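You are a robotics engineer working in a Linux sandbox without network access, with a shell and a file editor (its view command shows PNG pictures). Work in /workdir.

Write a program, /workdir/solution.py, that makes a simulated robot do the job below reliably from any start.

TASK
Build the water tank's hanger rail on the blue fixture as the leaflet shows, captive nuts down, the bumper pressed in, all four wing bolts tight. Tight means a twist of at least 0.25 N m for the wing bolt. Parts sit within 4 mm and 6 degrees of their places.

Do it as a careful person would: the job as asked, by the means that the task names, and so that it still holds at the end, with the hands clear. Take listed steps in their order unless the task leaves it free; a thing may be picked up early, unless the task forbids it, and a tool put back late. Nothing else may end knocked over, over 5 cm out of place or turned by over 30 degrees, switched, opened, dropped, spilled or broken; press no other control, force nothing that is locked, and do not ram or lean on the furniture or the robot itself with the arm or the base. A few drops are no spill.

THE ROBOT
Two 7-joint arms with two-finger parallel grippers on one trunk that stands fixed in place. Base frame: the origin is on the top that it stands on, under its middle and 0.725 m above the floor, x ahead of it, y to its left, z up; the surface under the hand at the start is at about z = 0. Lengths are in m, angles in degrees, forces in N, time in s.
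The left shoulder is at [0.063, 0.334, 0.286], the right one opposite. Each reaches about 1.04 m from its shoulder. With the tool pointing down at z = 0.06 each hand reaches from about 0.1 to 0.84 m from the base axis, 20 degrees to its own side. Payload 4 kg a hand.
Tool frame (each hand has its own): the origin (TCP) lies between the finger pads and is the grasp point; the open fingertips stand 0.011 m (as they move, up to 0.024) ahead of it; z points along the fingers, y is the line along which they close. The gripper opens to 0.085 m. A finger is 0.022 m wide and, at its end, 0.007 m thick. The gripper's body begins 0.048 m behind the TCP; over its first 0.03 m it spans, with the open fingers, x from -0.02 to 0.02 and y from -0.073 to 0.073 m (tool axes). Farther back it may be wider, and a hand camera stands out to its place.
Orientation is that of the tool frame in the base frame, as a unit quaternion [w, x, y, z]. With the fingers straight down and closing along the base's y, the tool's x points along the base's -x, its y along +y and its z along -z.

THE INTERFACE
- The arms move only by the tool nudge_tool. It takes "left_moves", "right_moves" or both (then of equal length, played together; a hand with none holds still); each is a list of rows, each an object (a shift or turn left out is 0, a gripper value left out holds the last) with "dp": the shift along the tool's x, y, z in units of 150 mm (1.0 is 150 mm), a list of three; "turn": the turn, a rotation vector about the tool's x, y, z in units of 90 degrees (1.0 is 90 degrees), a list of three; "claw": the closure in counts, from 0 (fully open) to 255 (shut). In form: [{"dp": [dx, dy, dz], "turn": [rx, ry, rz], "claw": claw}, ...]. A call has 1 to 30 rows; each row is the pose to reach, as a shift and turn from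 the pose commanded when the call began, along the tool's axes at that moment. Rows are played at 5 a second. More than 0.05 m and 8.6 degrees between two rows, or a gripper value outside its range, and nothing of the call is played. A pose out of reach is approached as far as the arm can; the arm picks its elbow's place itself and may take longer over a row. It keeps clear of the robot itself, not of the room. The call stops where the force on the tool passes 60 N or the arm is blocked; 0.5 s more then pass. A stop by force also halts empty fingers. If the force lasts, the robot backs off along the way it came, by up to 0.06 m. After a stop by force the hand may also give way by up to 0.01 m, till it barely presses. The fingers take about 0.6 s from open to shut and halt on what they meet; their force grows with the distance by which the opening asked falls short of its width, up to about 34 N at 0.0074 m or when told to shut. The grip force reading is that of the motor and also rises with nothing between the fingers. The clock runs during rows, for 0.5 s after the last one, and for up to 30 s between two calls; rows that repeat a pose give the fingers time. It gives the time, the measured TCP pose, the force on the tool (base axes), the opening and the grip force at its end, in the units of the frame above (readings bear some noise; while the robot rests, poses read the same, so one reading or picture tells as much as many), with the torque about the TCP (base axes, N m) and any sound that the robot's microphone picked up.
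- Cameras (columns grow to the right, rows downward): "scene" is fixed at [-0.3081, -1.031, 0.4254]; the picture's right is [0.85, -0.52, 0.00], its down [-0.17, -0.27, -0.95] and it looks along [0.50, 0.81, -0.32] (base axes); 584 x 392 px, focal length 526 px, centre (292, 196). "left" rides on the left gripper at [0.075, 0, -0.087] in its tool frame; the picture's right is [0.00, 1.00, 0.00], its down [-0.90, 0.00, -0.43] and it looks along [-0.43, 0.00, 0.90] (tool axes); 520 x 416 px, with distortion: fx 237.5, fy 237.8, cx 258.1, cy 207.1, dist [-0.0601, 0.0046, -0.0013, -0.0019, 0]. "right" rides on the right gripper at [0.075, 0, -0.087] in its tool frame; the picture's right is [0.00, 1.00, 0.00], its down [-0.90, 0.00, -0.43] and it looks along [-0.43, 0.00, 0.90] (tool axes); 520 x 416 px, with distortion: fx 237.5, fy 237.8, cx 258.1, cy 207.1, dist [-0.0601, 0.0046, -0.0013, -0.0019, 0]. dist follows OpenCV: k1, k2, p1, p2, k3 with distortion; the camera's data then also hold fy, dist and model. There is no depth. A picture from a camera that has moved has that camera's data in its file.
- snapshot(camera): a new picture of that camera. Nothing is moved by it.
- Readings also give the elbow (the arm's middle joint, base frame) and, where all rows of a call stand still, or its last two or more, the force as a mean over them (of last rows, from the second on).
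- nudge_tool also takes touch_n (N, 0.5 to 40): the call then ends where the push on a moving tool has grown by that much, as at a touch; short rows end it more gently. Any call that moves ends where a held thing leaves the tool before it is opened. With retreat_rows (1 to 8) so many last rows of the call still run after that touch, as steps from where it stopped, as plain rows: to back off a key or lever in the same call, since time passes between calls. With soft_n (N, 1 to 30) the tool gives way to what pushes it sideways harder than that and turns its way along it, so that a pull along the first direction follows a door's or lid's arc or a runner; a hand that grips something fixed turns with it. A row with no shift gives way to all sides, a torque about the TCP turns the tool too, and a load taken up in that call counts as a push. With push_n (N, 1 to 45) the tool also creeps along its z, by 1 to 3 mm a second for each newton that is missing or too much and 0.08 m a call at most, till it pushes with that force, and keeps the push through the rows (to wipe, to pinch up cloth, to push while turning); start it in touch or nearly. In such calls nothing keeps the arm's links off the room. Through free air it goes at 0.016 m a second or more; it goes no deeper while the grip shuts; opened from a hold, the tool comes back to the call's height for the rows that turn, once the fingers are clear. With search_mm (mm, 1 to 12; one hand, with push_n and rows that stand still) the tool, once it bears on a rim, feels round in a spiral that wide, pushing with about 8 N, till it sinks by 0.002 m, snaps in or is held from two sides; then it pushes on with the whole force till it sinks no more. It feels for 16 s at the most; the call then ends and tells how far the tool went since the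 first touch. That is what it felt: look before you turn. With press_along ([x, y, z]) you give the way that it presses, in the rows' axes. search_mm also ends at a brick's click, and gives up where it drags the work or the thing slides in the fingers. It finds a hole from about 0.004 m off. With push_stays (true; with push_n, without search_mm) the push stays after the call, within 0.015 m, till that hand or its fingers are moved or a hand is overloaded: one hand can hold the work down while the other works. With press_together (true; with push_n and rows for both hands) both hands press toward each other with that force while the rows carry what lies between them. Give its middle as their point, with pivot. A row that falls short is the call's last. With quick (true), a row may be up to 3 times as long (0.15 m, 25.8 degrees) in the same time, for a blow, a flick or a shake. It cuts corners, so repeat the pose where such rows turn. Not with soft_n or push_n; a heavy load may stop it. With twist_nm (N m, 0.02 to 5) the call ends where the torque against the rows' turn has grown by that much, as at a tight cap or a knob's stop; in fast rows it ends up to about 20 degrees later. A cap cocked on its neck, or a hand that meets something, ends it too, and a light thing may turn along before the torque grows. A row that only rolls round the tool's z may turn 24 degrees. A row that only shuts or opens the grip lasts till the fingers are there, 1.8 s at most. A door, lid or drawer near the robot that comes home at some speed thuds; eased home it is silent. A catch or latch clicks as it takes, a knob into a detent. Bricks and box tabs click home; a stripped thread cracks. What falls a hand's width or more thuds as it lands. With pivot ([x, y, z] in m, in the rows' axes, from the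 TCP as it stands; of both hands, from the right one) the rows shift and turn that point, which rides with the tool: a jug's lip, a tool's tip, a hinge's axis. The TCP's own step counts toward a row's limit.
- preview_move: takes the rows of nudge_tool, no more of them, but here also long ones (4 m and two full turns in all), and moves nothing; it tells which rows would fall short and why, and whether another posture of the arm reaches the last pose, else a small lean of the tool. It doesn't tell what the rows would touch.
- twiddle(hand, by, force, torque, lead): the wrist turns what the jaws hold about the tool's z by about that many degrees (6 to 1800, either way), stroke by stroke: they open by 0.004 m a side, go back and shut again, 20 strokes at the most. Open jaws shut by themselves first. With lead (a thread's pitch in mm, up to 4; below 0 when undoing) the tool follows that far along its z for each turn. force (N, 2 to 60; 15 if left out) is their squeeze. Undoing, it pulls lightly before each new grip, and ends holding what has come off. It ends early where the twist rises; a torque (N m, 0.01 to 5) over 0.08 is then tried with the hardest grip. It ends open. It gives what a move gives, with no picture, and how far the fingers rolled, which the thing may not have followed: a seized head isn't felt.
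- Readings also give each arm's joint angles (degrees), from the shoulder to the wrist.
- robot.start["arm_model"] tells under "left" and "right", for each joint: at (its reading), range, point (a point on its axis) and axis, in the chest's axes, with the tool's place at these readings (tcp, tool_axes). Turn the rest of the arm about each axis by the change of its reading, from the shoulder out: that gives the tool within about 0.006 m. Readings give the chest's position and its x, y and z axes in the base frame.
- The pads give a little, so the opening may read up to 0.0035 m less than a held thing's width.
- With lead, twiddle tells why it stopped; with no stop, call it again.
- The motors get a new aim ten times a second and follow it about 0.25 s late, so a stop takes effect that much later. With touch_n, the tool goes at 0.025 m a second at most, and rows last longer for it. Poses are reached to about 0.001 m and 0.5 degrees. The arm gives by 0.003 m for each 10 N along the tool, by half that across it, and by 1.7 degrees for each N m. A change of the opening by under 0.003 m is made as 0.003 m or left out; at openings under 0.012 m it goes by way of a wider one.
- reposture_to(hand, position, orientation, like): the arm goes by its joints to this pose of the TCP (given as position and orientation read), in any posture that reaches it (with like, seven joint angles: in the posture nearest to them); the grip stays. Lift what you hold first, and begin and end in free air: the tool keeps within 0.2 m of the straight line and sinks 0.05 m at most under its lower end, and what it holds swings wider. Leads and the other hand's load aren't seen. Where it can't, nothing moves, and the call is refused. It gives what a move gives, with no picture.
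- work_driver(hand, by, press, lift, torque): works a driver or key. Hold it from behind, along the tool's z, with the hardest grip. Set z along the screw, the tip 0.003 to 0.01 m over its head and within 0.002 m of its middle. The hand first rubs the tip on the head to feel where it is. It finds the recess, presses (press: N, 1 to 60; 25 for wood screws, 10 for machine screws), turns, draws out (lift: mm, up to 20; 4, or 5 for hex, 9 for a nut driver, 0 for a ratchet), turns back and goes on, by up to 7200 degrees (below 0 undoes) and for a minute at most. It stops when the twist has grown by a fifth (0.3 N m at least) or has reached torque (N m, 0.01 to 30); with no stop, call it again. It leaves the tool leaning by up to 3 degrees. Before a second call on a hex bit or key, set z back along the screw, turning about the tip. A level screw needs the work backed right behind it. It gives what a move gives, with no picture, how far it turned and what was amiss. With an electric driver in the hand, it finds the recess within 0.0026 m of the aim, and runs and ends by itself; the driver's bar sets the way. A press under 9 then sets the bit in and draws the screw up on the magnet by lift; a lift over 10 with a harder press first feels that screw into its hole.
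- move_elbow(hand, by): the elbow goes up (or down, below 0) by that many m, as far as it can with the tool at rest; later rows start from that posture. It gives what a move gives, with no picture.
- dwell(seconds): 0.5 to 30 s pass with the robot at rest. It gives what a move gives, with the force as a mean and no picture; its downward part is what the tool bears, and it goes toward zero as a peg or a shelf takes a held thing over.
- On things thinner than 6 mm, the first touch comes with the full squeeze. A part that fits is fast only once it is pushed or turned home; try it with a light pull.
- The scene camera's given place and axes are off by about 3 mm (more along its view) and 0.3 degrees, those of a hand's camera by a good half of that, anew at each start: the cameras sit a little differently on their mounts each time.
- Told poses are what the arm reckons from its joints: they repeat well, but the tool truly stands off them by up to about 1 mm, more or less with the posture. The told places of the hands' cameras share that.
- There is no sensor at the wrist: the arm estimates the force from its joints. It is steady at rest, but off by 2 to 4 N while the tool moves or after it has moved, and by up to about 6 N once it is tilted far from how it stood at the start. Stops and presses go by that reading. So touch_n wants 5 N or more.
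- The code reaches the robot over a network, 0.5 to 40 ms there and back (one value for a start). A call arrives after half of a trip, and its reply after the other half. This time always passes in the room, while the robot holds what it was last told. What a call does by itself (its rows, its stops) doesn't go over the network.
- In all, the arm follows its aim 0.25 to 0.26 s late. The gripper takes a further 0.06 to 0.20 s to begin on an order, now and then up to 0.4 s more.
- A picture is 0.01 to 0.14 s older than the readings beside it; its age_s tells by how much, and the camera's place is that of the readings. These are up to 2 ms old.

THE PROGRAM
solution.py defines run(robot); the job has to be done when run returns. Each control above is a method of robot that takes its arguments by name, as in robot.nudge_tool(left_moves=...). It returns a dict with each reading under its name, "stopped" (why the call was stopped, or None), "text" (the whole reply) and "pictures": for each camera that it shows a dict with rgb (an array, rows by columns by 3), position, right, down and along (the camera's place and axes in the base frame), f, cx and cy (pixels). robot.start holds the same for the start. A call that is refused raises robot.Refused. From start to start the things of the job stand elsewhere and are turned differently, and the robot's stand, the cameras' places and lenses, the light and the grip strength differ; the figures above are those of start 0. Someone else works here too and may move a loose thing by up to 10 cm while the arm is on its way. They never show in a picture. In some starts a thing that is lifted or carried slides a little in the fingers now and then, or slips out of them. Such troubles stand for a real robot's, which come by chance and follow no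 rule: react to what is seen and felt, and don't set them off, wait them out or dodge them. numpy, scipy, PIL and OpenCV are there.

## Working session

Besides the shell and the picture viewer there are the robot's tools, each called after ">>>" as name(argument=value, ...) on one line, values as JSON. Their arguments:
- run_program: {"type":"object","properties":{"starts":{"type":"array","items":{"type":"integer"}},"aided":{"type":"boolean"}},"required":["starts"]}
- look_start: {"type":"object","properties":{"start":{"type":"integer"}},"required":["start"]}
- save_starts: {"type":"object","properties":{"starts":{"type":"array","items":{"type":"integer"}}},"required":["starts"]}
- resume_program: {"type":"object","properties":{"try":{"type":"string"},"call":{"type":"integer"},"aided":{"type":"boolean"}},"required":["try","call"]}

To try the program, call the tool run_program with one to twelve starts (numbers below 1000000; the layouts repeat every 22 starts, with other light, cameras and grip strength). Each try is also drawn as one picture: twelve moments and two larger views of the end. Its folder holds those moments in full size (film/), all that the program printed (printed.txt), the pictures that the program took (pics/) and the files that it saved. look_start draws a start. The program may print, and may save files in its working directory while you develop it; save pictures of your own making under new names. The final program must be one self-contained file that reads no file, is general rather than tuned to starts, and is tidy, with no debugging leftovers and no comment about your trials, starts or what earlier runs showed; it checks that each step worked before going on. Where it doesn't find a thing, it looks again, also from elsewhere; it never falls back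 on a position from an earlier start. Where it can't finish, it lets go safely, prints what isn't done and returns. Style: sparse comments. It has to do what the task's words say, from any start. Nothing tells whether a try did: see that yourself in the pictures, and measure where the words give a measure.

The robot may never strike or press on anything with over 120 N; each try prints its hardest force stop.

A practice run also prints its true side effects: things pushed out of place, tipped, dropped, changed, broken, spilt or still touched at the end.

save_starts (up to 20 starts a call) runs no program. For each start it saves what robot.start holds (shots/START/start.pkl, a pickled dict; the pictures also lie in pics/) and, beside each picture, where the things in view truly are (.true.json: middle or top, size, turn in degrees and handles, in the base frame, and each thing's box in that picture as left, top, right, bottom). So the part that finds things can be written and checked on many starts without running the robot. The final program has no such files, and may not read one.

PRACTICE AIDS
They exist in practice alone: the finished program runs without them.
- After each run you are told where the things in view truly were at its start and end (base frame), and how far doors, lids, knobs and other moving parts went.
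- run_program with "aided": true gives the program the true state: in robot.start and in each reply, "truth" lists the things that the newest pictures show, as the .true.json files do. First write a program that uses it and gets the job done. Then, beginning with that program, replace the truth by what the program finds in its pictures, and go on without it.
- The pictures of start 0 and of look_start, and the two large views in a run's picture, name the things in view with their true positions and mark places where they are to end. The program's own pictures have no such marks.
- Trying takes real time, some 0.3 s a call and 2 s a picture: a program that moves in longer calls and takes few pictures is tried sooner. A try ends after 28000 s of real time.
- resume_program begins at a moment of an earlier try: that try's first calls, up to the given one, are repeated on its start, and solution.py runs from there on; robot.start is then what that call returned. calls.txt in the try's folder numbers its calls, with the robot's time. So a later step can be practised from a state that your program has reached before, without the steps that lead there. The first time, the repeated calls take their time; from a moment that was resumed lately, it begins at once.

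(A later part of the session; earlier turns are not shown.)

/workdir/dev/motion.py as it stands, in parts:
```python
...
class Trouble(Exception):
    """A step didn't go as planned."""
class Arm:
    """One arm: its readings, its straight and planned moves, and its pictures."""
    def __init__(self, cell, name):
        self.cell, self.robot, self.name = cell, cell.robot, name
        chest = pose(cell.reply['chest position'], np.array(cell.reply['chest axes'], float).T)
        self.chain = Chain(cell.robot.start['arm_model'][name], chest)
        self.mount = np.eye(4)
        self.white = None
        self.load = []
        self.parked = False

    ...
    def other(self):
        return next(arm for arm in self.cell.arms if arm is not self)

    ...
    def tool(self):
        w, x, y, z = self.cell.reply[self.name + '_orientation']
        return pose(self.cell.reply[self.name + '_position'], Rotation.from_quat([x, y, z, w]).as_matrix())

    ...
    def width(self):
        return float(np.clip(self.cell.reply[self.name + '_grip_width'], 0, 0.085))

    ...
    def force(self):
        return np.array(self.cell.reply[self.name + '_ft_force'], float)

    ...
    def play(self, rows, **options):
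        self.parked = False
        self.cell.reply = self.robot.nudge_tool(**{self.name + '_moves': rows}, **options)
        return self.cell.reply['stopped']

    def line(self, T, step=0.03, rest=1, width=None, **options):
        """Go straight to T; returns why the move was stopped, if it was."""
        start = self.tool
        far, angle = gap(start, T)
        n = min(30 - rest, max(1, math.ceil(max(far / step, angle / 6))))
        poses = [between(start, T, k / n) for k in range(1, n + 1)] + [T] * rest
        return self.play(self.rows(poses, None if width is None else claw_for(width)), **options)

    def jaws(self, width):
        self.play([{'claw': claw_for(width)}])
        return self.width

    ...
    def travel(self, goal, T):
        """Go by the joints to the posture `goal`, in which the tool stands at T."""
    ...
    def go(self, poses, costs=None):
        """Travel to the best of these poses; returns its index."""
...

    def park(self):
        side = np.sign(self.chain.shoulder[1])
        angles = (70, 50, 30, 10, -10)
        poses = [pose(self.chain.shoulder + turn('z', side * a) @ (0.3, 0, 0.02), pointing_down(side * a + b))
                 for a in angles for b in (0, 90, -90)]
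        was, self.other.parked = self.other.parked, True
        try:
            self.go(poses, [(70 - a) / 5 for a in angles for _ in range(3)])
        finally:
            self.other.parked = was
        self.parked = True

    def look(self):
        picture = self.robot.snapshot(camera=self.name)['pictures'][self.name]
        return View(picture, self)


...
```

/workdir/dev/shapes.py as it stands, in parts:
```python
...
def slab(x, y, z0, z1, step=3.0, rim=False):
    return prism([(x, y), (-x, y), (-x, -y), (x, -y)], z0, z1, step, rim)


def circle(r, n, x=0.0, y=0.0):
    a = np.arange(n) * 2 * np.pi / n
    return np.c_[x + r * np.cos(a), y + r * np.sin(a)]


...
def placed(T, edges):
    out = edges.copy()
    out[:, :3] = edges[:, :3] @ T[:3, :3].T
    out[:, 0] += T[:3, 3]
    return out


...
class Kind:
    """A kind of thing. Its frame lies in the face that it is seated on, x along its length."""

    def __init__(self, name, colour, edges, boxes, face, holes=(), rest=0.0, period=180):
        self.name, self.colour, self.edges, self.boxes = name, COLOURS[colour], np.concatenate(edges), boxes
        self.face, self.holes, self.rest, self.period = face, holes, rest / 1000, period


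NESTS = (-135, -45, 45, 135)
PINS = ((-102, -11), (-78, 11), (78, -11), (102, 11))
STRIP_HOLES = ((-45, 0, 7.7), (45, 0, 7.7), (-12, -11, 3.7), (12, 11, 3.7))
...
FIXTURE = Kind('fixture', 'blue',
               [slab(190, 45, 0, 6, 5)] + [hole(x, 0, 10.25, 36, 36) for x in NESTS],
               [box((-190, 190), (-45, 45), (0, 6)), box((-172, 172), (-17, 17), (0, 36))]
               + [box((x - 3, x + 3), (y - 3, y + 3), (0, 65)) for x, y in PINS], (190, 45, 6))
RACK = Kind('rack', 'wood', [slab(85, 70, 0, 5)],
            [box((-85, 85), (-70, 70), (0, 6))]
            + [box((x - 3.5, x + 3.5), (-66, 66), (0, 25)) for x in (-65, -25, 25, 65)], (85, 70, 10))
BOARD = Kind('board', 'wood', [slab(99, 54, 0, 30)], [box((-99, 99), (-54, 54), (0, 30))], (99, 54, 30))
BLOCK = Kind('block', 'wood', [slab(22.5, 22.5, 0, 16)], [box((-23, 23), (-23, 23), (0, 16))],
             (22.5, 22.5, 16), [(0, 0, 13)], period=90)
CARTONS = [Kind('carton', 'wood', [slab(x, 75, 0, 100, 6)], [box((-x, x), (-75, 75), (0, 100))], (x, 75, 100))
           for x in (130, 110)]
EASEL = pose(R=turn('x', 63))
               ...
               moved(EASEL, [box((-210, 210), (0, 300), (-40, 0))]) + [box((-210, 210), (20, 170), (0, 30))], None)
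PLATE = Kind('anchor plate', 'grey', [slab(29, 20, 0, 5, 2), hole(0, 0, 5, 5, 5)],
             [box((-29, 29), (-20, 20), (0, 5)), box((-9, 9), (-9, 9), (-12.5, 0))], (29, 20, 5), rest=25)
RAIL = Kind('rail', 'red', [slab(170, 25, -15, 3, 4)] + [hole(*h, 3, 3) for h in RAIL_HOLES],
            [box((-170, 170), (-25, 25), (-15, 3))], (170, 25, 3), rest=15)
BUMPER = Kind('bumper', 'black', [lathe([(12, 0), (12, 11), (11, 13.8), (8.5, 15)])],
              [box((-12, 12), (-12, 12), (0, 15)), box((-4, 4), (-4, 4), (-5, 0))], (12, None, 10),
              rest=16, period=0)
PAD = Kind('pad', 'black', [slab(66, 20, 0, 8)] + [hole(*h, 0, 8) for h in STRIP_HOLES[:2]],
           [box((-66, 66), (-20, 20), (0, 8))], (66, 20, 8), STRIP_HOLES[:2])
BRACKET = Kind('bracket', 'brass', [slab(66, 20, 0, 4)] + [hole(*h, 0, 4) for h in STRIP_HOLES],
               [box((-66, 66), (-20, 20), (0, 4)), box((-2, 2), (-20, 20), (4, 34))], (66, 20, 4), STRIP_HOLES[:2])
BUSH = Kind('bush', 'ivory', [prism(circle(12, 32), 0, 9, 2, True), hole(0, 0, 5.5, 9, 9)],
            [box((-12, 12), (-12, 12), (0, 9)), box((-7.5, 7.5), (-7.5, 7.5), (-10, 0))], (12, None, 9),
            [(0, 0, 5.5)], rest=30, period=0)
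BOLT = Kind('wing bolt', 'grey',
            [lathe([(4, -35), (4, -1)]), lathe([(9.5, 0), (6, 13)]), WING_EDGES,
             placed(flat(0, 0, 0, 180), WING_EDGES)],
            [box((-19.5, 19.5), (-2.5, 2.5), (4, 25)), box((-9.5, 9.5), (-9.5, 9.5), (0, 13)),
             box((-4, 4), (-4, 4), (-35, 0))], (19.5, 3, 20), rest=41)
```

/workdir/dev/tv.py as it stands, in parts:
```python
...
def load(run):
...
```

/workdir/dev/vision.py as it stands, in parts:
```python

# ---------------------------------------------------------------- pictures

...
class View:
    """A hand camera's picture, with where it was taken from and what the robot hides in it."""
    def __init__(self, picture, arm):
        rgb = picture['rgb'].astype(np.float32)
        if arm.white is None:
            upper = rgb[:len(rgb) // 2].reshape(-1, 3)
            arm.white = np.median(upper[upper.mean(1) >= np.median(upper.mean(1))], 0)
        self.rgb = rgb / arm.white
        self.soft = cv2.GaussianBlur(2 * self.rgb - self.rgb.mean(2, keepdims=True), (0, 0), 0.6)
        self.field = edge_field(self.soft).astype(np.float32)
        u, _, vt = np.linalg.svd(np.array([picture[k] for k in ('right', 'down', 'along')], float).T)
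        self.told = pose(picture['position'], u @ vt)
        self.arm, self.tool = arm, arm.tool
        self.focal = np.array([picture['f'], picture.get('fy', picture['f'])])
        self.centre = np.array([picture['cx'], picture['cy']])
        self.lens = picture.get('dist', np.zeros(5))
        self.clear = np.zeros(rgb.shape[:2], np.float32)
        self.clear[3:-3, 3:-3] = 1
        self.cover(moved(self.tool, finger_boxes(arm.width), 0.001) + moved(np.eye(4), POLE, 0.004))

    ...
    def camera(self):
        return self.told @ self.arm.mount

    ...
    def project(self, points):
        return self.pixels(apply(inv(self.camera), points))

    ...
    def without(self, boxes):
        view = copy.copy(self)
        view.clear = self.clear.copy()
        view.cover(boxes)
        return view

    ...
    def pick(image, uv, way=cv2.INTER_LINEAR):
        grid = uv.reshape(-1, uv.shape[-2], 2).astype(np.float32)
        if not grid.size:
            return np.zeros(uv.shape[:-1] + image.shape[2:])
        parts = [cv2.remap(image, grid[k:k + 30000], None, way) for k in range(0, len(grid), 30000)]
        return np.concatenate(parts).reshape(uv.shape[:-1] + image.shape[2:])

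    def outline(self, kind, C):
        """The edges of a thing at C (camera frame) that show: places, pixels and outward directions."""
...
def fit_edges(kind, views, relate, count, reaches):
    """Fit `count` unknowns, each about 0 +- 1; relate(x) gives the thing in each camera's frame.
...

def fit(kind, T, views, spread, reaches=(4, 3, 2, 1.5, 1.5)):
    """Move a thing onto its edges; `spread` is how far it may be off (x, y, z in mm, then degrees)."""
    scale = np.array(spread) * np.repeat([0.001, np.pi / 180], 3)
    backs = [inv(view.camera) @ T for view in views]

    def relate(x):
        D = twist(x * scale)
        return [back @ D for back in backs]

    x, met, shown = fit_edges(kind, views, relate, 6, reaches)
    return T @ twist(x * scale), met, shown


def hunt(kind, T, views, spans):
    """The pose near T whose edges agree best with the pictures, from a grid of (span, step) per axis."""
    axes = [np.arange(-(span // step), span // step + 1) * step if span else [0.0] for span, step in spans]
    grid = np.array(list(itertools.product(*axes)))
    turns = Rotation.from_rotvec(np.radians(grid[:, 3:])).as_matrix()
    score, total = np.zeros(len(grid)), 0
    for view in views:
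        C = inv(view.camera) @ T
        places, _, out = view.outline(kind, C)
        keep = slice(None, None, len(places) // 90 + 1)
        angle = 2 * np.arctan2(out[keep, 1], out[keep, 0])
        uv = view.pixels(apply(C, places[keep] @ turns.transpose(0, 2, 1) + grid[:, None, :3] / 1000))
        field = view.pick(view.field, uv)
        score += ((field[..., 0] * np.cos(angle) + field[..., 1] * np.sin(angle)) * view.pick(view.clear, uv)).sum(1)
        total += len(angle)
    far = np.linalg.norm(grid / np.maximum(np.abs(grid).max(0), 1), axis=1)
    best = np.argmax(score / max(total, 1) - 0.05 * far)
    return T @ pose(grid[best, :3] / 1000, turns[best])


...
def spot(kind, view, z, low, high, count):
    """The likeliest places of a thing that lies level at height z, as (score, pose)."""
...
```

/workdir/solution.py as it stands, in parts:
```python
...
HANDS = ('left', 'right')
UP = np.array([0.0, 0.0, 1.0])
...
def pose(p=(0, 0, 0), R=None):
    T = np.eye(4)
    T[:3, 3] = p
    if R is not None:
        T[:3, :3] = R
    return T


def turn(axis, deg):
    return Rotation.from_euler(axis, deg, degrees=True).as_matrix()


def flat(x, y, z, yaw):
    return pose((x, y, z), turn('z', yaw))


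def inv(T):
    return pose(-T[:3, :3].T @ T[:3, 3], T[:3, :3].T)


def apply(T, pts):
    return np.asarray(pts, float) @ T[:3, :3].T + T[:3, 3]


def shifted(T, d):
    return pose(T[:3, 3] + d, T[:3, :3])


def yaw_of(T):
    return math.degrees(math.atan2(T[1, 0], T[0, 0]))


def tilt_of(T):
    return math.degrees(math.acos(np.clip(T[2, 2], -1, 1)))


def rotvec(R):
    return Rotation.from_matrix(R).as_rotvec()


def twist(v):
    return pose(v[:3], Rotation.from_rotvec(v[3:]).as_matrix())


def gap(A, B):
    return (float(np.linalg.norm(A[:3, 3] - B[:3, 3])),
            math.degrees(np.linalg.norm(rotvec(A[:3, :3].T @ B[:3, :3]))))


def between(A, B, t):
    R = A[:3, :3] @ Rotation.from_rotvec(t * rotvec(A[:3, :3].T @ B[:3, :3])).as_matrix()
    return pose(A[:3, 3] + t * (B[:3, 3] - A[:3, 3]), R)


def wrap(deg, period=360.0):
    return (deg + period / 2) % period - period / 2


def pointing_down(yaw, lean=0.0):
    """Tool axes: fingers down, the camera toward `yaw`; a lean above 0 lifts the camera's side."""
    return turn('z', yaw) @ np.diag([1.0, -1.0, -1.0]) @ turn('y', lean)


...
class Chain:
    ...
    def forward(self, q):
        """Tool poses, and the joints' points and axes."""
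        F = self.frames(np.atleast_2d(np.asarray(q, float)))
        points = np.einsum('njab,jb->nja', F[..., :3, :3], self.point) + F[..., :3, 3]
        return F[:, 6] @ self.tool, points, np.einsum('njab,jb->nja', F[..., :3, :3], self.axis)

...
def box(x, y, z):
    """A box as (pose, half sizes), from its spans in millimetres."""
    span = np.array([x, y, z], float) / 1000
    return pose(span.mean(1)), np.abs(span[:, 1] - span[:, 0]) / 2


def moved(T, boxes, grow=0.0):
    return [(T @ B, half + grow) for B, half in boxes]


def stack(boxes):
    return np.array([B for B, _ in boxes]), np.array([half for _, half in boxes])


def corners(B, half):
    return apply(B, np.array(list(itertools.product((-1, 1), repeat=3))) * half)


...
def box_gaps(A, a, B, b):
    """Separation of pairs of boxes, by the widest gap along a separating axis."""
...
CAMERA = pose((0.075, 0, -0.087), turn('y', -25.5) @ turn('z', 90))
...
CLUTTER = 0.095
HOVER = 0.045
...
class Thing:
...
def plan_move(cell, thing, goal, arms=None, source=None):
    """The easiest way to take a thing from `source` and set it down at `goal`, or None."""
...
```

```bash
cd /workdir; python3 - <<'E'
s=open('dev/shapes.py').read()
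a=s.index("EASEL ="); b=s.index("PLATE = Kind(")
s=s[:a]+"""EASEL = pose((0, 0, 0.003), turn('x', 60))
LEAFLET = Kind('leaflet', 'ivory', [placed(EASEL @ pose((0, 0.15, 0)), slab(200, 150, -3, 0, 6))],
               moved(EASEL, [box((-208, 208), (0, 310), (-60, 6))]), None)
"""+s[b:]
s=s.replace("for x in (130, 110)]","for x in (110, 130)]")
open('dev/shapes.py','w').write(s)
s=open('dev/vision.py').read()
a=s.index("def fit(kind"); b=s.index("def hunt(")
s=s[:a]+'''def fit(kind, T, views, spread, reaches=(4, 3, 2, 1.5, 1.5), about=None):
    """Move a thing onto its edges; `spread` is how far it may be off (x, y, z in mm, then degrees).

    The spread counts in the thing's own frame, or in the frame `about`.
    """
    about = T if about is None else about
    scale = np.array(spread) * np.repeat([0.001, np.pi / 180], 3)
    backs, inner = [inv(view.camera) @ about for view in views], inv(about) @ T

    def relate(x):
        D = twist(x * scale) @ inner
        return [back @ D for back in backs]

    x, met, shown = fit_edges(kind, views, relate, 6, reaches)
    return about @ twist(x * scale) @ inner, met, shown


'''+s[b:]
s=s.replace("def hunt(kind, T, views, spans):","def hunt(kind, T, views, spans, about=None):")
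s=s.replace("""    score, total = np.zeros(len(grid)), 0
    for view in views:
        C = inv(view.camera) @ T
        places, _, out = view.outline(kind, C)
""","""    about = T if about is None else about
    inner = inv(about) @ T
    score, total = np.zeros(len(grid)), 0
    for view in views:
        C = inv(view.camera) @ about
        places, _, out = view.outline(kind, C @ inner)
""")
s=s.replace("apply(C, places[keep] @ turns","apply(C, apply(inner, places[keep]) @ turns")
s=s.replace("return T @ pose(grid[best, :3] / 1000, turns[best])","return about @ pose(grid[best, :3] / 1000, turns[best]) @ inner")
open('dev/vision.py','w').write(s)
s=open('dev/motion.py').read()
s=s.replace("""    def look(self):
        picture""","""    def view(self, point, height, yaws, leans=(25,)):
        \"\"\"Take a picture of a point from about this far above it.\"\"\"
        poses, costs = [], []
        for off, yaw, lean in itertools.product(range(-30, 31, 10), yaws, leans):
            R = pointing_down(yaw + off, lean) @ CAMERA[:3, :3]
            poses.append(pose(point - height * R[:, 2], R) @ inv(CAMERA))
            costs.append(abs(off) / 10 + abs(lean - leans[0]) / 15)
        self.go(poses, costs)
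        self.cell.reply = self.robot.dwell(seconds=0.5)
        return self.look()

    def look(self):
        picture""")
open('dev/motion.py','w').write(s)
E
cat > dev/cell.py <<'E'


# ---------------------------------------------------------------- the work place

TABLE = box((-300, 900), (-1200, 1200), (-100, 0))
WANTED = {RACK: 1, BOARD: 1, RAIL: 1, PAD: 2, BRACKET: 2, BUMPER: 1}
LEVEL = (4, 4, 0, 0, 0, 4)


class Cell:
    """The robot, and what is known of the things on the table."""

    def __init__(self, robot):
        self.robot, self.reply = robot, robot.start
        self.arms = [Arm(self, name) for name in HANDS]
        self.slab = box((-300, 900), (-1200, 1200), (-100, 1000 * CLUTTER))
        self.things = []
        self.fixture = None

    def of(self, kind):
        return [thing for thing in self.things if thing.kind is kind]

    def room(self):
        """The walls, the leaflet and the cartons; what hasn't been seen yet gets a wide berth."""
        front = box((700, 900), (-1200, 1200), (0, 1500))
        if self.fixture is None:
            return [front]
        y = 1000 * self.fixture.T[1, 3]
        out = [front, box((-500, 900), (y + 625, y + 800), (0, 1500)), box((-500, 900), (y - 900, y - 780), (0, 1500))]
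        out += [b for kind in (LEAFLET, *CARTONS) for thing in self.of(kind) for b in thing.boxes]
        if not self.of(LEAFLET):
            out += moved(flat(0.415, y / 1000, 0, -90) @ EASEL, [box((-290, 290), (0, 320), (-100, 0))])
        return out

    def obstacles(self, but=None):
        return self.room() + [TABLE] + [b for thing in self.things if thing is not but
                                        and thing.kind not in (LEAFLET, *CARTONS) for b in thing.boxes]

    def nearest_arm(self, point):
        return min(self.arms, key=lambda arm: np.linalg.norm(arm.chain.shoulder[:2] - point[:2]))

    def area(self):
        y = self.fixture.T[1, 3]
        return np.array([-0.02, y - 0.58]), np.array([0.48, y + 0.58])

    def find(self, kind, views, count, low, high, z=None):
        """Add up to `count` things of a kind that lie level in these pictures and aren't known yet."""
        found = []
        for view in views:
            for score, T in spot(kind, view, kind.rest if z is None else z, low, high, count + 2):
                T, met, shown = fit(kind, T, [view], LEVEL if kind.period else LEVEL[:5] + (0,))
                if score > 0.42 and met > kind.least:
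                    found.append((score + met - np.linalg.norm(T[:3, 3] - view.camera[:3, 3]), T))
        new = []
        for _, T in sorted(found, key=lambda f: -f[0]):
            rivals = [t for t in self.things if t.kind is kind or {t.kind, kind} <= {*WANTED, FIXTURE}]
            if len(new) < count and not any(overlap(Thing(kind, T), other) for other in rivals):
                new.append(Thing(kind, T))
                self.things.append(new[-1])
        return new

    def find_fixture(self, views):
        stations = [(x, y) for x in (0.25, 0.4) for y in (0.1, -0.1, 0.35, -0.35)]
        fresh = views
        while not self.find(FIXTURE, fresh, 1, (0.05, -0.5), (0.45, 0.5)):
            if not stations:
                raise Trouble('the fixture was not found')
            point = np.array([*stations.pop(0), 0])
            fresh = [self.nearest_arm(point).view(point, 0.42, (180, 90, -90))]
        self.fixture = self.of(FIXTURE)[0]
        T = self.fixture.T
        self.fixture.T = flat(*T[:3, 3], wrap(yaw_of(T) - 90, 180) + 90)

    def calibrate(self, arm):
        """Look at the fixture from all sides, which tells how the camera sits on its mount."""
        T, views = self.fixture.T, []
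        away = T[:3, 3] - arm.chain.shoulder * (1, 1, 0)
        point = T[:3, 3] + 0.03 * UP + T[:3, 0] * np.sign(away @ T[:3, 0]) * (0.05 if np.linalg.norm(away) < 0.3 else 0)
        for yaw in (180, 90, 0, -90):
            try:
                views.append(arm.view(point, 0.25, (yaw,), (25, 10, 40)))
            except Trouble:
                continue
        if len(views) < 3:
            raise Trouble(f'the {arm.name} camera could not be checked against the fixture')
        T, met = calibrate(views, T)
        if met < 0.6:
            raise Trouble('the fixture does not look as expected')
        return T, views

    def find_scenery(self, views):
        y = self.fixture.T[1, 3]
        for kind, view, side in zip(CARTONS, views, (-1, 1)):
            for score, T in spot(kind, view, 0, (0.45, y + 0.42 * side - 0.12), (0.66, y + 0.42 * side + 0.12), 1):
                self.things.append(Thing(kind, fit(kind, T, [view], LEVEL, (8, 6, 4, 2))[0]))
        T = hunt(LEAFLET, flat(0.455, y, 0, -90), views, [(99, 3), (48, 3), (0, 0), (0, 0), (0, 0), (6, 1)])
        T, met, _ = fit(LEAFLET, T, views, LEVEL)
        if met > 0.45:
            self.things.append(Thing(LEAFLET, T))

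    def survey(self):
        left, right = self.arms
        views = [arm.view(np.array([0.33, side * 0.2, 0]), 0.45, (180,)) for arm, side in ((left, 1), (right, -1))]
        self.find_fixture(views)
        y = self.fixture.T[1, 3]
        ahead = [arm.view(np.array([0.42, y + side * 0.3, 0]), 0.42, (0,)) for arm, side in ((right, -1), (left, 1))]
        places = []
        for arm in sorted(self.arms, key=lambda arm: abs(arm.chain.shoulder[1] - y)):
            arm.other.park()
            places.append(self.calibrate(arm)[0])
        self.fixture.T = between(*places, 0.5)
        self.find_scenery(ahead)
        views += ahead
        stations = [np.array([x, y + dy, 0]) for x in (0.17, 0.35) for dy in (0.35, -0.35, 0.15, -0.15)]
        while True:
            for kind, count in WANTED.items():
                if len(self.of(kind)) < count:
                    self.find(kind, views, count - len(self.of(kind)), *self.area())
            missing = [kind.name for kind, count in WANTED.items() if len(self.of(kind)) < count]
            if not missing:
                break
            if not stations:
                raise Trouble('not found: ' + ', '.join(missing))
            views = [self.any_view(stations.pop(0), 0.33)]
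        self.things.append(Thing(BLOCK, shifted(self.of(BUMPER)[0].T, -BUMPER.rest * UP)))
        self.fill(RACK)
        self.fill(BOARD)

    def any_view(self, point, height, yaws=(0, 90, 180, 270)):
        arm = self.nearest_arm(point)
        try:
            return arm.view(point, height, yaws, (25, 10, 40))
        except Trouble:
            return arm.other.view(point, height, yaws, (25, 10, 40))

    def fill(self, kind):
        """Look closely at the rack or the board and add the parts that it holds."""
        holder = self.of(kind)[0]
        view = self.any_view(holder.T[:3, 3] + np.array([0, 0, 0.03]), 0.3)
        holder.T = fit(kind, holder.T, [view], LEVEL, (6, 4, 3, 2, 1.5))[0]
        if kind is RACK:
            slots = [(PLATE, x, y) for x in (-45, 45) for y in (-40, 40)]
        else:
            def ivory(side):
                ring = [apply(holder.T, np.c_[circle(9, 8, x, 31 * side), np.full(8, 39)] / 1000) for x in SLOTS]
                uv = view.project(np.array(ring))
                return (BUSH.colour(view.pick(view.rgb, uv)) * view.pick(view.clear, uv)).sum()

            side = max((-1, 1), key=ivory)
            slots = [(part, x, y * side) for part, y in ((BUSH, 31), (BOLT, -31)) for x in SLOTS]
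        for part, x, y in slots:
            self.things.append(Thing(part, holder.T @ pose((x / 1000, y / 1000, part.rest))))


def overlap(one, other):
    pairs = list(itertools.product(one.boxes, other.boxes))
    return box_gaps(*stack([a for a, _ in pairs]), *stack([b for _, b in pairs])).min() < -0.003
E
python3 - <<'E'
s=open('/workdir/dev/shapes.py').read()
s=s.replace("rest=0.0, period=180):","rest=0.0, period=180, least=0.75):")
s=s.replace("self.face, self.holes, self.rest, self.period = face, holes, rest / 1000, period","self.face, self.holes, self.rest, self.period, self.least = face, holes, rest / 1000, period, least")
s=s.replace("(85, 70, 10))","(85, 70, 10), least=0.5)").replace("(29, 20, 5), rest=25)","(29, 20, 5), rest=25, least=0.55)")
s=s.replace("PINS = (","SLOTS = (-81, -27, 27, 81)\nPINS = (")
open('/workdir/dev/shapes.py','w').write(s)
E
cat > dev/job.py <<'E'


# ---------------------------------------------------------------- handling

# Leaflet steps: the kind, its places along the fixture, the height of its seat, and how far
# above the seat it first meets something (mm).
STEPS = [(PLATE, NESTS, 36, 30), (RAIL, (0,), 41, 25), (BUMPER, (0,), 44, 6), (PAD, (-90, 90), 44, 22),
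         (BRACKET, (-90, 90), 52, 14), (BUSH, NESTS, 56, 11), (BOLT, NESTS, 71, 30)]


def refit(cell, thing, view, spread=LEVEL):
    spread = spread if thing.kind.period else spread[:5] + (0,)
    return fit(thing.kind, thing.T, [view], spread, (6, 4, 3, 2, 1.5, 1.5))


def take(cell, thing, plan):
    arm, grip = plan.arm, plan.grip
    arm.jaws(grip.wide)
    arm.travel(plan.start, arm.chain.forward(plan.start)[0][0])
    arm.line(shifted(thing.T @ plan.hold, HOVER * UP))
    T, met, _ = refit(cell, thing, arm.look())
    note('refit', thing, T, met)
    if thing.kind is not BOLT:
        thing.T = T
    aim = thing.T @ plan.hold
    arm.line(shifted(aim, 0.022 * UP), rest=0)
    if arm.line(aim, step=0.004, touch_n=10):
        note('touched on the way down')
    T, met, _ = refit(cell, thing, arm.look(), (1.5, 1.5, 0, 0, 0, 1.5))
    note('refit', thing, T, met)
    arm.jaws(0)
    carried = inv(plan.hold)
    carried[[0, 2], 3] = (inv(arm.tool) @ thing.T)[[0, 2], 3]
    arm.load = moved(carried, thing.kind.boxes, 0.003)
    arm.line(shifted(arm.tool, HOVER * UP), step=0.015)
    in_hand(arm, thing, carried, arm.look())
    return carried


def in_hand(arm, thing, carried, view):
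    T, met, shown = fit(thing.kind, view.tool @ carried, [view], (2, 0.5, 2, 0, 3, 0), (6, 4, 3, 2, 1.5, 1.5),
                        view.tool @ pose(carried[:3, 3]))
    note('held', thing, T, met, view.tool @ carried)
    return inv(view.tool) @ T


def put(cell, thing, plan, carried, entry):
    arm = plan.arm
    arm.travel(plan.end, arm.chain.forward(plan.end)[0][0])
    aim = plan.goal @ inv(carried)
    arm.line(shifted(aim, max(HOVER, entry + 0.02) * UP))
    view = arm.look()
    in_hand(arm, thing, carried, view)
    covered = moved(view.tool, arm.load) + [b for t in cell.things if t.seated for b in t.boxes]
    T, met, _ = refit(cell, cell.fixture, view.without(covered), (1, 1, 0, 0, 0, 0.2))
    note('refit', cell.fixture, T, met)
    arm.line(shifted(aim, (entry + 0.003) * UP))
    arm.line(shifted(aim, -0.004 * UP), step=0.002, touch_n=8)
    short = arm.tool[2, 3] - aim[2, 3]
    note('short', short)
    if short > 0.0025 or thing.kind is BUMPER:
        down = (arm.tool[:3, :3].T @ -UP).tolist()
        arm.play([{}] * 3, push_n=30 if thing.kind is BUMPER else 12, search_mm=4, press_along=down)
        note('short', arm.tool[2, 3] - aim[2, 3])
    arm.jaws(plan.grip.loose)
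    arm.load = []
    thing.T, thing.seated = plan.goal, True
    arm.line(shifted(arm.tool, HOVER * UP), step=0.015)
    T, met, _ = refit(cell, thing, arm.look(), (2, 2, 2, 2, 2, 2))
    note('refit', thing, T, met)


def build(cell):
    for kind, places, height, entry in STEPS:
        goals = [cell.fixture.T @ pose((x / 1000, 0, height / 1000)) for x in places]
        while goals:
            checkpoint(cell)
            goals = [g for g in goals if not any(t.seated and gap(t.T, g)[0] < 0.01 for t in cell.of(kind))]
            loose = [t for t in cell.of(kind) if not t.seated]
            plans = [(plan_move(cell, t, goal), t) for goal in goals for t in loose]
            plans = [p for p in plans if p[0]]
            if not plans:
                if goals:
                    note('NO PLAN', kind.name)
                break
            plan, thing = min(plans, key=lambda p: p[0].cost)
            note('plan', thing, plan)
            put(cell, thing, plan, take(cell, thing, plan), entry / 1000)


def run(robot):
    cell = Cell(robot)
    cell.survey()
    build(cell)
E
cat > dev/debug.py <<'E'


# ---- development only
import pickle, os, time, traceback
LOG = []
STATE = {'calls': 0, 'reply': None}
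def fmt(T): return '(%.1f %.1f %.1f|%.1f t%.1f)' % (*(T[:3, 3] * 1000), yaw_of(T), tilt_of(T))
def diff(A, B):
    return 'd(%.1f %.1f %.1f|%.1f %.1f %.1f)' % (*((B - A)[:3, 3] * 1000), *np.degrees(rotvec(B[:3, :3] @ A[:3, :3].T)))
def truth_near(kind, T):
    c = [t for t in (STATE.get('truth') or []) if kind.name in t['name']]
    if not c: return ''
    mid = np.array([corners(B, h) for B, h in kind.boxes]).reshape(-1, 3)
    mid = apply(T, (mid.min(0) + mid.max(0)) / 2)
    t = min(c, key=lambda t: np.linalg.norm(np.array(t['centre']) - mid))
    return 'truth-est[%.1f %.1f %.1f y%.0f]' % (*((np.array(t['centre']) - mid) * 1000), wrap(t['yaw'] - yaw_of(T), 180))
def note(what, *a):
    if what == 'refit':
        s = '%s %s %s met %.2f %s' % (a[0].kind.name, fmt(a[1]), diff(a[0].T, a[1]), a[2], truth_near(a[0].kind, a[1]))
        LOG[-1]['fits'].append((a[0].kind.name, a[1]))
    elif what == 'held':
        s = '%s %s met %.2f %s' % (a[0].kind.name, diff(a[3], a[1]), a[2], truth_near(a[0].kind, a[3]))
        LOG[-1]['fits'].append((a[0].kind.name, a[1]))
    elif what == 'plan':
        p = a[1]
        s = '%s %s lean %.0f grip %.0f from %s to %s cost %.1f' % (a[0].kind.name, p.arm.name, math.degrees(math.asin(np.clip(p.hold[2, 0], -1, 1))), p.grip.width * 1000, fmt(a[0].T), fmt(p.goal), p.cost)
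    else:
        s = ' '.join(fmt(x) if isinstance(x, np.ndarray) and x.shape == (4, 4) else '%.4f' % x if isinstance(x, float) else str(x) for x in a)
    print('* [c%d p%d] %s %s' % (STATE['calls'], len(LOG) - 1, what, s))
class Spy:
    def __init__(s, robot): s.r = robot; s.start = robot.start; s.Refused = robot.Refused
    def __getattr__(s, name):
        f = getattr(s.r, name)
        def call(**k):
            STATE['calls'] += 1
            try: r = f(**k)
            except s.Refused as e:
                print('  c%d %s REFUSED %s' % (STATE['calls'], name, e)); raise
            if r.get('truth'): STATE['truth'] = r['truth']
            if name in ('snapshot', 'preview_move'): return r
            h = k.get('hand') or ('left' if 'left_moves' in k else 'right' if 'right_moves' in k else None)
            if h:
                opts = {a: (np.round(b, 2).tolist() if not isinstance(b, (str, bool)) else b) for a, b in k.items() if a not in ('left_moves', 'right_moves', 'hand', 'position', 'orientation', 'like', 'press_along')}
                extra = [l for l in r['text'].split('\n') if l.strip() and not l.startswith(('left_', 'right_', 'clock', 'chest'))]
                print('  c%d t%.0f %s %s %s p%s f%s m%s w%.1f g%.0f %s %s' % (STATE['calls'], r['clock'], name[:5], h[0], opts or '', np.round(np.array(r[h + '_position']) * 1000, 1).tolist(), np.round(r[h + '_ft_force'], 0).tolist(), np.round(r[h + '_torque'], 2).tolist(), r[h + '_grip_width'] * 1000, r[h + '_grasp_force'], 'STOP ' + r['stopped'] if r['stopped'] else '', '|'.join(extra)[:400]))
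            return r
        return call
def _look(self):
    r = self.robot.snapshot(camera=self.name)
    picture = r['pictures'][self.name]
    view = View(picture, self)
    LOG.append(dict(cam=self.name, picture=picture, tool=self.tool, width=self.width, q=self.joints, mount=self.mount, white=self.white, load=self.load, truth=r.get('truth'), fits=[], call=STATE['calls']))
    return view
Arm.look = _look
KINDS = [FIXTURE, RACK, BOARD, BLOCK, *CARTONS, LEAFLET, PLATE, RAIL, BUMPER, PAD, BRACKET, BUSH, BOLT]
POINTS = {}
def checkpoint(cell):
    POINTS[STATE['calls']] = dict(things=[(KINDS.index(t.kind), {k: v for k, v in vars(t).items() if k != 'kind'}) for t in cell.things],
        arms=[dict(mount=a.mount, white=a.white, parked=a.parked) for a in cell.arms], model=cell.robot.start['arm_model'], reply={k: v for k, v in cell.reply.items() if k != 'pictures'})
    POINTS[STATE['calls']] = copy.deepcopy(POINTS[STATE['calls']])
    print('* checkpoint', STATE['calls'])
def restore(robot, folder, call):
    P = pickle.load(open('/workdir/runs/%s/points.pkl' % folder, 'rb'))[call]
    robot.start = {**P['reply'], **robot.start, 'arm_model': P['model']}
    STATE['calls'] = call
    cell = Cell(robot)
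    for k, d in P['things']:
        t = Thing(KINDS[k], d['T']); vars(t).update(d); cell.things.append(t)
    cell.fixture = cell.of(FIXTURE)[0]
    for a, d in zip(cell.arms, P['arms']): vars(a).update(d)
    return cell
_run = run
RESUME = None
def resumed(cell): build(cell)
def run(robot):
    robot = Spy(robot)
    try:
        if RESUME: resumed(restore(robot, *RESUME))
        else: _run(robot)
    except Exception:
        print(traceback.format_exc())
    finally:
        pickle.dump(LOG, open('log.pkl', 'wb')); pickle.dump(POINTS, open('points.pkl', 'wb'))
E
cat > dev/mk.sh <<'E'
#!/bin/bash
cd /workdir; cat dev/{kin,solids,shapes,vision,motion,plan,cell,job,debug}.py "$@" > solution.py; python3 -c "
import solution" && rm -rf __pycache__
E
chmod +x dev/mk.sh; dev/mk.sh
```

```text
(no output)
```

>>> run_program(starts=[20,21], aided=true)

```text
start 20: the program ran to its end; ended at 183 s after 56 calls; force stops 0; side effects: none; picture: runs/011_start20/film.png
truly, at the start (base frame, m): welded anchor plate middle [0.129, 0.139, 0.021], turned -70.0 degrees; welded anchor plate middle [0.16, 0.055, 0.021], turned -70.0 degrees; welded anchor plate middle [0.204, 0.167, 0.021], turned -70.0 degrees; welded anchor plate middle [0.235, 0.083, 0.021], turned -70.0 degrees; channel rail middle [0.343, -0.14, 0.009], turned -87.0 degrees; rubber pad middle [0.33, 0.118, 0.004], turned -94.0 degrees; strap bracket middle [0.296, -0.493, 0.017], turned -93.0 degrees; rubber pad middle [0.419, 0.156, 0.004], turned -89.0 degrees; strap bracket middle [0.432, -0.508, 0.017], turned -85.0 degrees; flanged bush middle [0.166, -0.434, 0.03], turned -94.0 degrees; flanged bush middle [0.162, -0.488, 0.03], turned -94.0 degrees; flanged bush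 middle [0.158, -0.542, 0.03], turned -94.0 degrees; flanged bush middle [0.154, -0.596, 0.03], turned -94.0 degrees; wing bolt middle [0.228, -0.439, 0.036], turned -94.0 degrees; wing bolt middle [0.224, -0.493, 0.036], turned -94.0 degrees; wing bolt middle [0.22, -0.547, 0.036], turned -94.0 degrees
truly, at the end (base frame, m): welded anchor plate middle [0.129, 0.139, 0.021], turned -70.0 degrees; welded anchor plate middle [0.16, 0.055, 0.021], turned -70.0 degrees; welded anchor plate middle [0.204, 0.167, 0.021], turned -70.0 degrees; welded anchor plate middle [0.235, 0.083, 0.021], turned -70.0 degrees; channel rail middle [0.343, -0.14, 0.009], turned -87.0 degrees; rubber pad middle [0.33, 0.118, 0.004], turned -94.0 degrees; strap bracket middle [0.296, -0.493, 0.017], turned -93.0 degrees; rubber pad middle [0.419, 0.156, 0.004], turned -89.0 degrees; strap bracket middle [0.432, -0.508, 0.017], turned -85.0 degrees; flanged bush middle [0.166, -0.434, 0.03], turned -94.0 degrees; flanged bush middle [0.162, -0.488, 0.03], turned -94.0 degrees; flanged bush middle [0.158, -0.542, 0.03], turned -94.0 degrees; flanged bush middle [0.154, -0.596, 0.03], turned -94.0 degrees; wing bolt middle [0.228, -0.439, 0.036], turned -94.0 degrees; wing bolt middle [0.224, -0.493, 0.036], turned -94.0 degrees; wing bolt middle [0.22, -0.547, 0.036], turned -94.0 degrees
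[0.25, 0.09, 0.27] w85.2 g0  
  c39 t126 repos l  p[208.6, -123.7, 157.1] f[1.0, 1.0, -2.0] m[-0.51, -0.03, -0.15] w85.2 g0  
  c42 t164 repos l  p[169.8, 133.6, 219.4] f[1.0, 2.0, -2.0] m[0.21, 0.16, 0.14] w85.2 g0  
  c45 t171 repos r  p[198.4, -538.0, 220.1] f[-1.0, -0.0, 2.0] m[0.02, -0.23, -0.06] w85.2 g0  
  c48 t175 repos l  p[180.9, 81.5, 218.8] f[1.0, 0.0, -1.0] m[0.17, 0.09, 0.22] w85.2 g0  
  c51 t177 repos r  p[216.2, -517.8, 219.3] f[-2.0, -1.0, 1.0] m[0.01, -0.4, -0.11] w85.2 g0  
* checkpoint 53
* [c53 p15] plan anchor plate right lean 0 grip 40 from (234.7 82.3 25.0|110.3 t0.0) to (209.4 -50.7 36.0|90.0 t0.0) cost 1.2
  c54 t180 nudge r  p[216.0, -518.1, 219.3] f[-2.0, -1.0, 1.0] m[0.01, -0.4, -0.11] w56.0 g0  right joints allow a turn about the tool's z of: [20.0, -360.0]
  c55 t183 repos r  p[394.0, -263.9, 186.5] f[-2.0, -1.0, 1.0] m[0.1, -0.32, 0.03] w56.0 g0  
  c56 reposture_to REFUSED it found no way there; nothing moved
Traceback (most recent call last):
  File "solution.py", line 783, in travel
    self.cell.reply = self.robot.reposture_to(hand=self.name, position=aim[:3, 3].tolist(),
                      ~~~~~~~~~~~~~~~~~~~~~~~^^^^^^^^^^^^^^^^^^^^^^^^^^^^^^^^^^^^^^^^^^^^^^
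  File "solution.py", line 1217, in call
    try: r = f(**k)
             ~^^^^^
Refused: it found no way there; nothing moved

During handling of the above exception, another exception occurred:

Traceback (most recent call last):
  File "solution.py", line 1260, in run
    else: _run(robot)
          ~~~~^^^^^^^
  File "solution.py", line 1181, in run
    build(cell)
    ~~~~~^^^^^^
  File "solution.py", line 1175, in build
    put(cell, thing, plan, take(cell, thing, plan), entry / 1000)
                           ~~~~^^^^^^^^^^^^^^^^^^^
  File "solution.py", line 1106, in take
    arm.travel(plan.start, arm.chain.forward(plan.start)[0][0])
    ~~~~~~~~~~^^^^^^^^^^^^^^^^^^^^^^^^^^^^^^^^^^^^^^^^^^^^^^^^^
  File "solution.py", line 786, in travel
    raise Trouble(f'the {self.name} arm refused a move: {why}')
<run_path>.Trouble: the right arm refused a move: it found no way there; nothing moved

start 21: the program ran to its end; ended at 186 s after 59 calls; force stops 0; side effects: th plate2 is still touched; picture: runs/011_start21/film.png
truly, at the start (base frame, m): welded anchor plate middle [0.071, 0.577, 0.021], turned -83.0 degrees; welded anchor plate middle [0.082, 0.488, 0.021], turned -83.0 degrees; welded anchor plate middle [0.15, 0.587, 0.021], turned -83.0 degrees; welded anchor plate middle [0.161, 0.498, 0.021], turned -83.0 degrees; channel rail middle [0.352, 0.249, 0.009], turned -97.0 degrees; rubber pad middle [0.294, 0.549, 0.004], turned -73.0 degrees; strap bracket middle [0.316, -0.097, 0.017], turned -85.0 degrees; rubber pad middle [0.4, 0.52, 0.004], turned -103.0 degrees; strap bracket middle [0.391, -0.09, 0.017], turned -79.0 degrees; flanged bush middle [0.135, -0.076, 0.03], turned -88.0 degrees; flanged bush middle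 [0.137, -0.129, 0.03], turned -88.0 degrees; flanged bush middle [0.139, -0.183, 0.03], turned -88.0 degrees; flanged bush middle [0.141, -0.237, 0.03], turned -88.0 degrees; wing bolt middle [0.197, -0.073, 0.036], turned -88.0 degrees; wing bolt middle [0.199, -0.127, 0.036], turned -88.0 degrees; wing bolt middle [0.201, -0.181, 0.036], turned -88.0 degrees
truly, at the end (base frame, m): welded anchor plate middle [0.071, 0.577, 0.021], turned -83.0 degrees; welded anchor plate middle [0.082, 0.488, 0.021], turned -83.0 degrees; welded anchor plate middle [0.341, 0.359, 0.136], turned -177.0 degrees; welded anchor plate middle [0.161, 0.498, 0.021], turned -83.0 degrees; channel rail middle [0.352, 0.249, 0.009], turned -97.0 degrees; rubber pad middle [0.294, 0.549, 0.004], turned -73.0 degrees; strap bracket middle [0.316, -0.097, 0.017], turned -85.0 degrees; rubber pad middle [0.4, 0.52, 0.004], turned -103.0 degrees; strap bracket middle [0.391, -0.09, 0.017], turned -79.0 degrees; flanged bush middle [0.135, -0.076, 0.03], turned -88.0 degrees; flanged bush middle [0.137, -0.129, 0.03], turned -88.0 degrees; flanged bush middle [0.139, -0.183, 0.03], turned -88.0 degrees; flanged bush middle [0.141, -0.237, 0.03], turned -88.0 degrees; wing bolt middle [0.197, -0.073, 0.036], turned -88.0 degrees; wing bolt middle [0.199, -0.127, 0.036], turned -88.0 degrees; wing bolt middle [0.201, -0.181, 0.036], turned -88.0 degrees
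0, 1.0] m[0.04, 0.24, 0.24] w56.3 g0  left joints allow a turn about the tool's z of: [280.0, -230.0]
* [c53 p15] refit anchor plate (150.7 587.0 25.0|97.3 t0.0) d(0.1 -0.2 0.0|0.0 0.0 -0.1) met 0.98 truth-est[-0.7 -0.0 -0.3 y-0]
  c54 t180 nudge l  p[150.9, 587.5, 42.4] f[1.0, 0.0, 1.0] m[0.07, 0.25, 0.23] w40.0 g37  left joints allow a turn about the tool's z of: [280.0, -230.0]
  c55 t181 nudge l  p[150.3, 587.2, 87.7] f[2.0, 0.0, -2.0] m[-0.01, 0.43, -0.26] w40.0 g37  left joints allow a turn about the tool's z of: [280.0, -230.0]
* [c56 p16] held anchor plate d(0.6 -0.5 -1.1|0.2 0.0 -0.0) met 0.97 truth-est[-0.3 0.0 -0.5 y-0]
  c57 t182 nudge l  p[150.2, 587.6, 140.6] f[2.0, 1.0, -1.0] m[0.0, 0.28, -0.2] w40.0 g37  left joints allow a turn about the tool's z of: [300.0, -240.0]
  c58 t186 repos l  p[341.4, 358.9, 157.0] f[0.0, 1.0, -0.0] m[-0.15, 0.31, -0.18] w40.0 g37  
  c59 reposture_to REFUSED it found no way there; nothing moved
Traceback (most recent call last):
  File "solution.py", line 783, in travel
    self.cell.reply = self.robot.reposture_to(hand=self.name, position=aim[:3, 3].tolist(),
                      ~~~~~~~~~~~~~~~~~~~~~~~^^^^^^^^^^^^^^^^^^^^^^^^^^^^^^^^^^^^^^^^^^^^^^
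  File "solution.py", line 1217, in call
    try: r = f(**k)
             ~^^^^^
Refused: it found no way there; nothing moved

During handling of the above exception, another exception occurred:

Traceback (most recent call last):
  File "solution.py", line 1260, in run
    else: _run(robot)
          ~~~~^^^^^^^
  File "solution.py", line 1181, in run
    build(cell)
    ~~~~~^^^^^^
  File "solution.py", line 1175, in build
    put(cell, thing, plan, take(cell, thing, plan), entry / 1000)
    ~~~^^^^^^^^^^^^^^^^^^^^^^^^^^^^^^^^^^^^^^^^^^^^^^^^^^^^^^^^^^
  File "solution.py", line 1136, in put
    arm.travel(plan.end, arm.chain.forward(plan.end)[0][0])
    ~~~~~~~~~~^^^^^^^^^^^^^^^^^^^^^^^^^^^^^^^^^^^^^^^^^^^^^
  File "solution.py", line 786, in travel
    raise Trouble(f'the {self.name} arm refused a move: {why}')
<run_path>.Trouble: the left arm refused a move: it found no way there; nothing moved
```

```bash
cd /workdir; python3 - <<'E'
s=open('dev/job.py').read()
s=s.replace("    arm.jaws(grip.wide)\n    arm.travel(","    arm.other.park()\n    arm.jaws(grip.wide)\n    arm.travel(")
open('dev/job.py','w').write(s)
s=open('dev/motion.py').read()
s=s.replace("    def park(self):\n","    def park(self):\n        if self.parked:\n            return\n")
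open('dev/motion.py','w').write(s)
s=open('dev/debug.py').read()
s=s.replace("LOG = []\n","LOG = []\nOUT = []\n_print = print\ndef print(*a):\n    OUT.append(' '.join(map(str, a)))\n")
s=s.replace("('left_', 'right_', 'clock', 'chest')","('left_', 'right_', 'clock', 'chest', 'left joints', 'right joints')")
s=s.replace("        pickle.dump(LOG,","        open('out.txt', 'w').write('\\n'.join(OUT) + '\\n')\n        pickle.dump(LOG,")
s=s.replace("print(traceback.format_exc())","print(traceback.format_exc()); _print(OUT[-1][-160:])")
open('dev/debug.py','w').write(s)
E
dev/mk.sh
```

```text
(no output)
```

>>> run_program(starts=[20,21], aided=true)

```text
start 20: the program ran to its end; ended at 810 s after 394 calls; force stops 0; side effects: none; picture: runs/012_start20/film.png
truly, at the start (base frame, m): welded anchor plate middle [0.129, 0.139, 0.021], turned -70.0 degrees; welded anchor plate middle [0.16, 0.055, 0.021], turned -70.0 degrees; welded anchor plate middle [0.204, 0.167, 0.021], turned -70.0 degrees; welded anchor plate middle [0.235, 0.083, 0.021], turned -70.0 degrees; channel rail middle [0.343, -0.14, 0.009], turned -87.0 degrees; rubber pad middle [0.33, 0.118, 0.004], turned -94.0 degrees; strap bracket middle [0.296, -0.493, 0.017], turned -93.0 degrees; rubber pad middle [0.419, 0.156, 0.004], turned -89.0 degrees; strap bracket middle [0.432, -0.508, 0.017], turned -85.0 degrees; flanged bush middle [0.166, -0.434, 0.03], turned -94.0 degrees; flanged bush middle [0.162, -0.488, 0.03], turned -94.0 degrees; flanged bush middle [0.158, -0.542, 0.03], turned -94.0 degrees; flanged bush middle [0.154, -0.596, 0.03], turned -94.0 degrees; wing bolt middle [0.228, -0.439, 0.036], turned -94.0 degrees; wing bolt middle [0.224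, -0.493, 0.036], turned -94.0 degrees; wing bolt middle [0.22, -0.547, 0.036], turned -94.0 degrees
truly, at the end (base frame, m): welded anchor plate middle [0.209, -0.229, 0.037], turned -90.0 degrees; welded anchor plate middle [0.16, 0.055, 0.021], turned -70.0 degrees; channel rail middle [0.21, -0.184, 0.04], turned -90.0 degrees; rubber pad middle [0.21, -0.095, 0.053], turned -90.0 degrees; strap bracket middle [0.21, -0.274, 0.066], turned -89.0 degrees; rubber pad middle [0.419, 0.156, 0.004], turned -89.0 degrees; strap bracket middle [0.209, -0.094, 0.074], turned -90.0 degrees; flanged bush middle [0.209, -0.318, 0.057], turned -105.0 degrees; flanged bush middle [0.086, -0.246, 0.013], turned -49.0 degrees; flanged bush middle [0.21, -0.139, 0.061], turned -44.0 degrees; flanged bush middle [0.21, -0.049, 0.061], turned -104.0 degrees; wing bolt middle [0.207, -0.316, 0.06], turned -113.0 degrees; wing bolt middle [0.211, -0.139, 0.073], turned -14.0 degrees; wing bolt middle [0.096, -0.237, 0.01], turned 136.0 degrees; wing bolt middle [0.211, -0.049, 0.073], turned 14.0 degrees; rubber bumper middle [0.21, -0.184, 0.054], turned -87.0 degrees

start 21: the program ran to its end; ended at 848 s after 429 calls; force stops 0; side effects: none; picture: runs/012_start21/film.png
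truly, at the start (base frame, m): welded anchor plate middle [0.071, 0.577, 0.021], turned -83.0 degrees; welded anchor plate middle [0.082, 0.488, 0.021], turned -83.0 degrees; welded anchor plate middle [0.15, 0.587, 0.021], turned -83.0 degrees; welded anchor plate middle [0.161, 0.498, 0.021], turned -83.0 degrees; channel rail middle [0.352, 0.249, 0.009], turned -97.0 degrees; rubber pad middle [0.294, 0.549, 0.004], turned -73.0 degrees; strap bracket middle [0.316, -0.097, 0.017], turned -85.0 degrees; rubber pad middle [0.4, 0.52, 0.004], turned -103.0 degrees; strap bracket middle [0.391, -0.09, 0.017], turned -79.0 degrees; flanged bush middle [0.135, -0.076, 0.03], turned -88.0 degrees; flanged bush middle [0.137, -0.129, 0.03], turned -88.0 degrees; flanged bush middle [0.139, -0.183, 0.03], turned -88.0 degrees; flanged bush middle [0.141, -0.237, 0.03], turned -88.0 degrees; wing bolt middle [0.197, -0.073, 0.036], turned -88.0 degrees; wing bolt middle [0.199, -0.127, 0.036], turned -88.0 degrees; wing bolt middle [0.201, -0.181, 0.036], turned -88.0 degrees
truly, at the end (base frame, m): channel rail middle [0.211, 0.214, 0.04], turned -90.0 degrees; rubber pad middle [0.211, 0.304, 0.053], turned -89.0 degrees; strap bracket middle [0.21, 0.124, 0.074], turned -91.0 degrees; rubber pad middle [0.21, 0.124, 0.053], turned 89.0 degrees; strap bracket middle [0.211, 0.304, 0.074], turned -90.0 degrees; flanged bush middle [0.21, 0.08, 0.061], turned -140.0 degrees; flanged bush middle [0.211, 0.17, 0.061], turned -145.0 degrees; flanged bush middle [0.211, 0.259, 0.061], turned -156.0 degrees; flanged bush middle [0.21, 0.35, 0.061], turned -112.0 degrees; wing bolt middle [0.211, 0.081, 0.073], turned -46.0 degrees; wing bolt middle [0.211, 0.171,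 0.073], turned -45.0 degrees; wing bolt middle [0.211, 0.259, 0.073], turned -155.0 degrees; wing bolt middle [0.203, -0.235, 0.036], turned -88.0 degrees; rubber bumper middle [0.211, 0.214, 0.054], turned -74.0 degrees; parts board middle [0.116, 0.538, 0.012], turned -83.0 degrees; leaflet middle [0.549, 0.139, 0.133], turned -90.0 degrees
```

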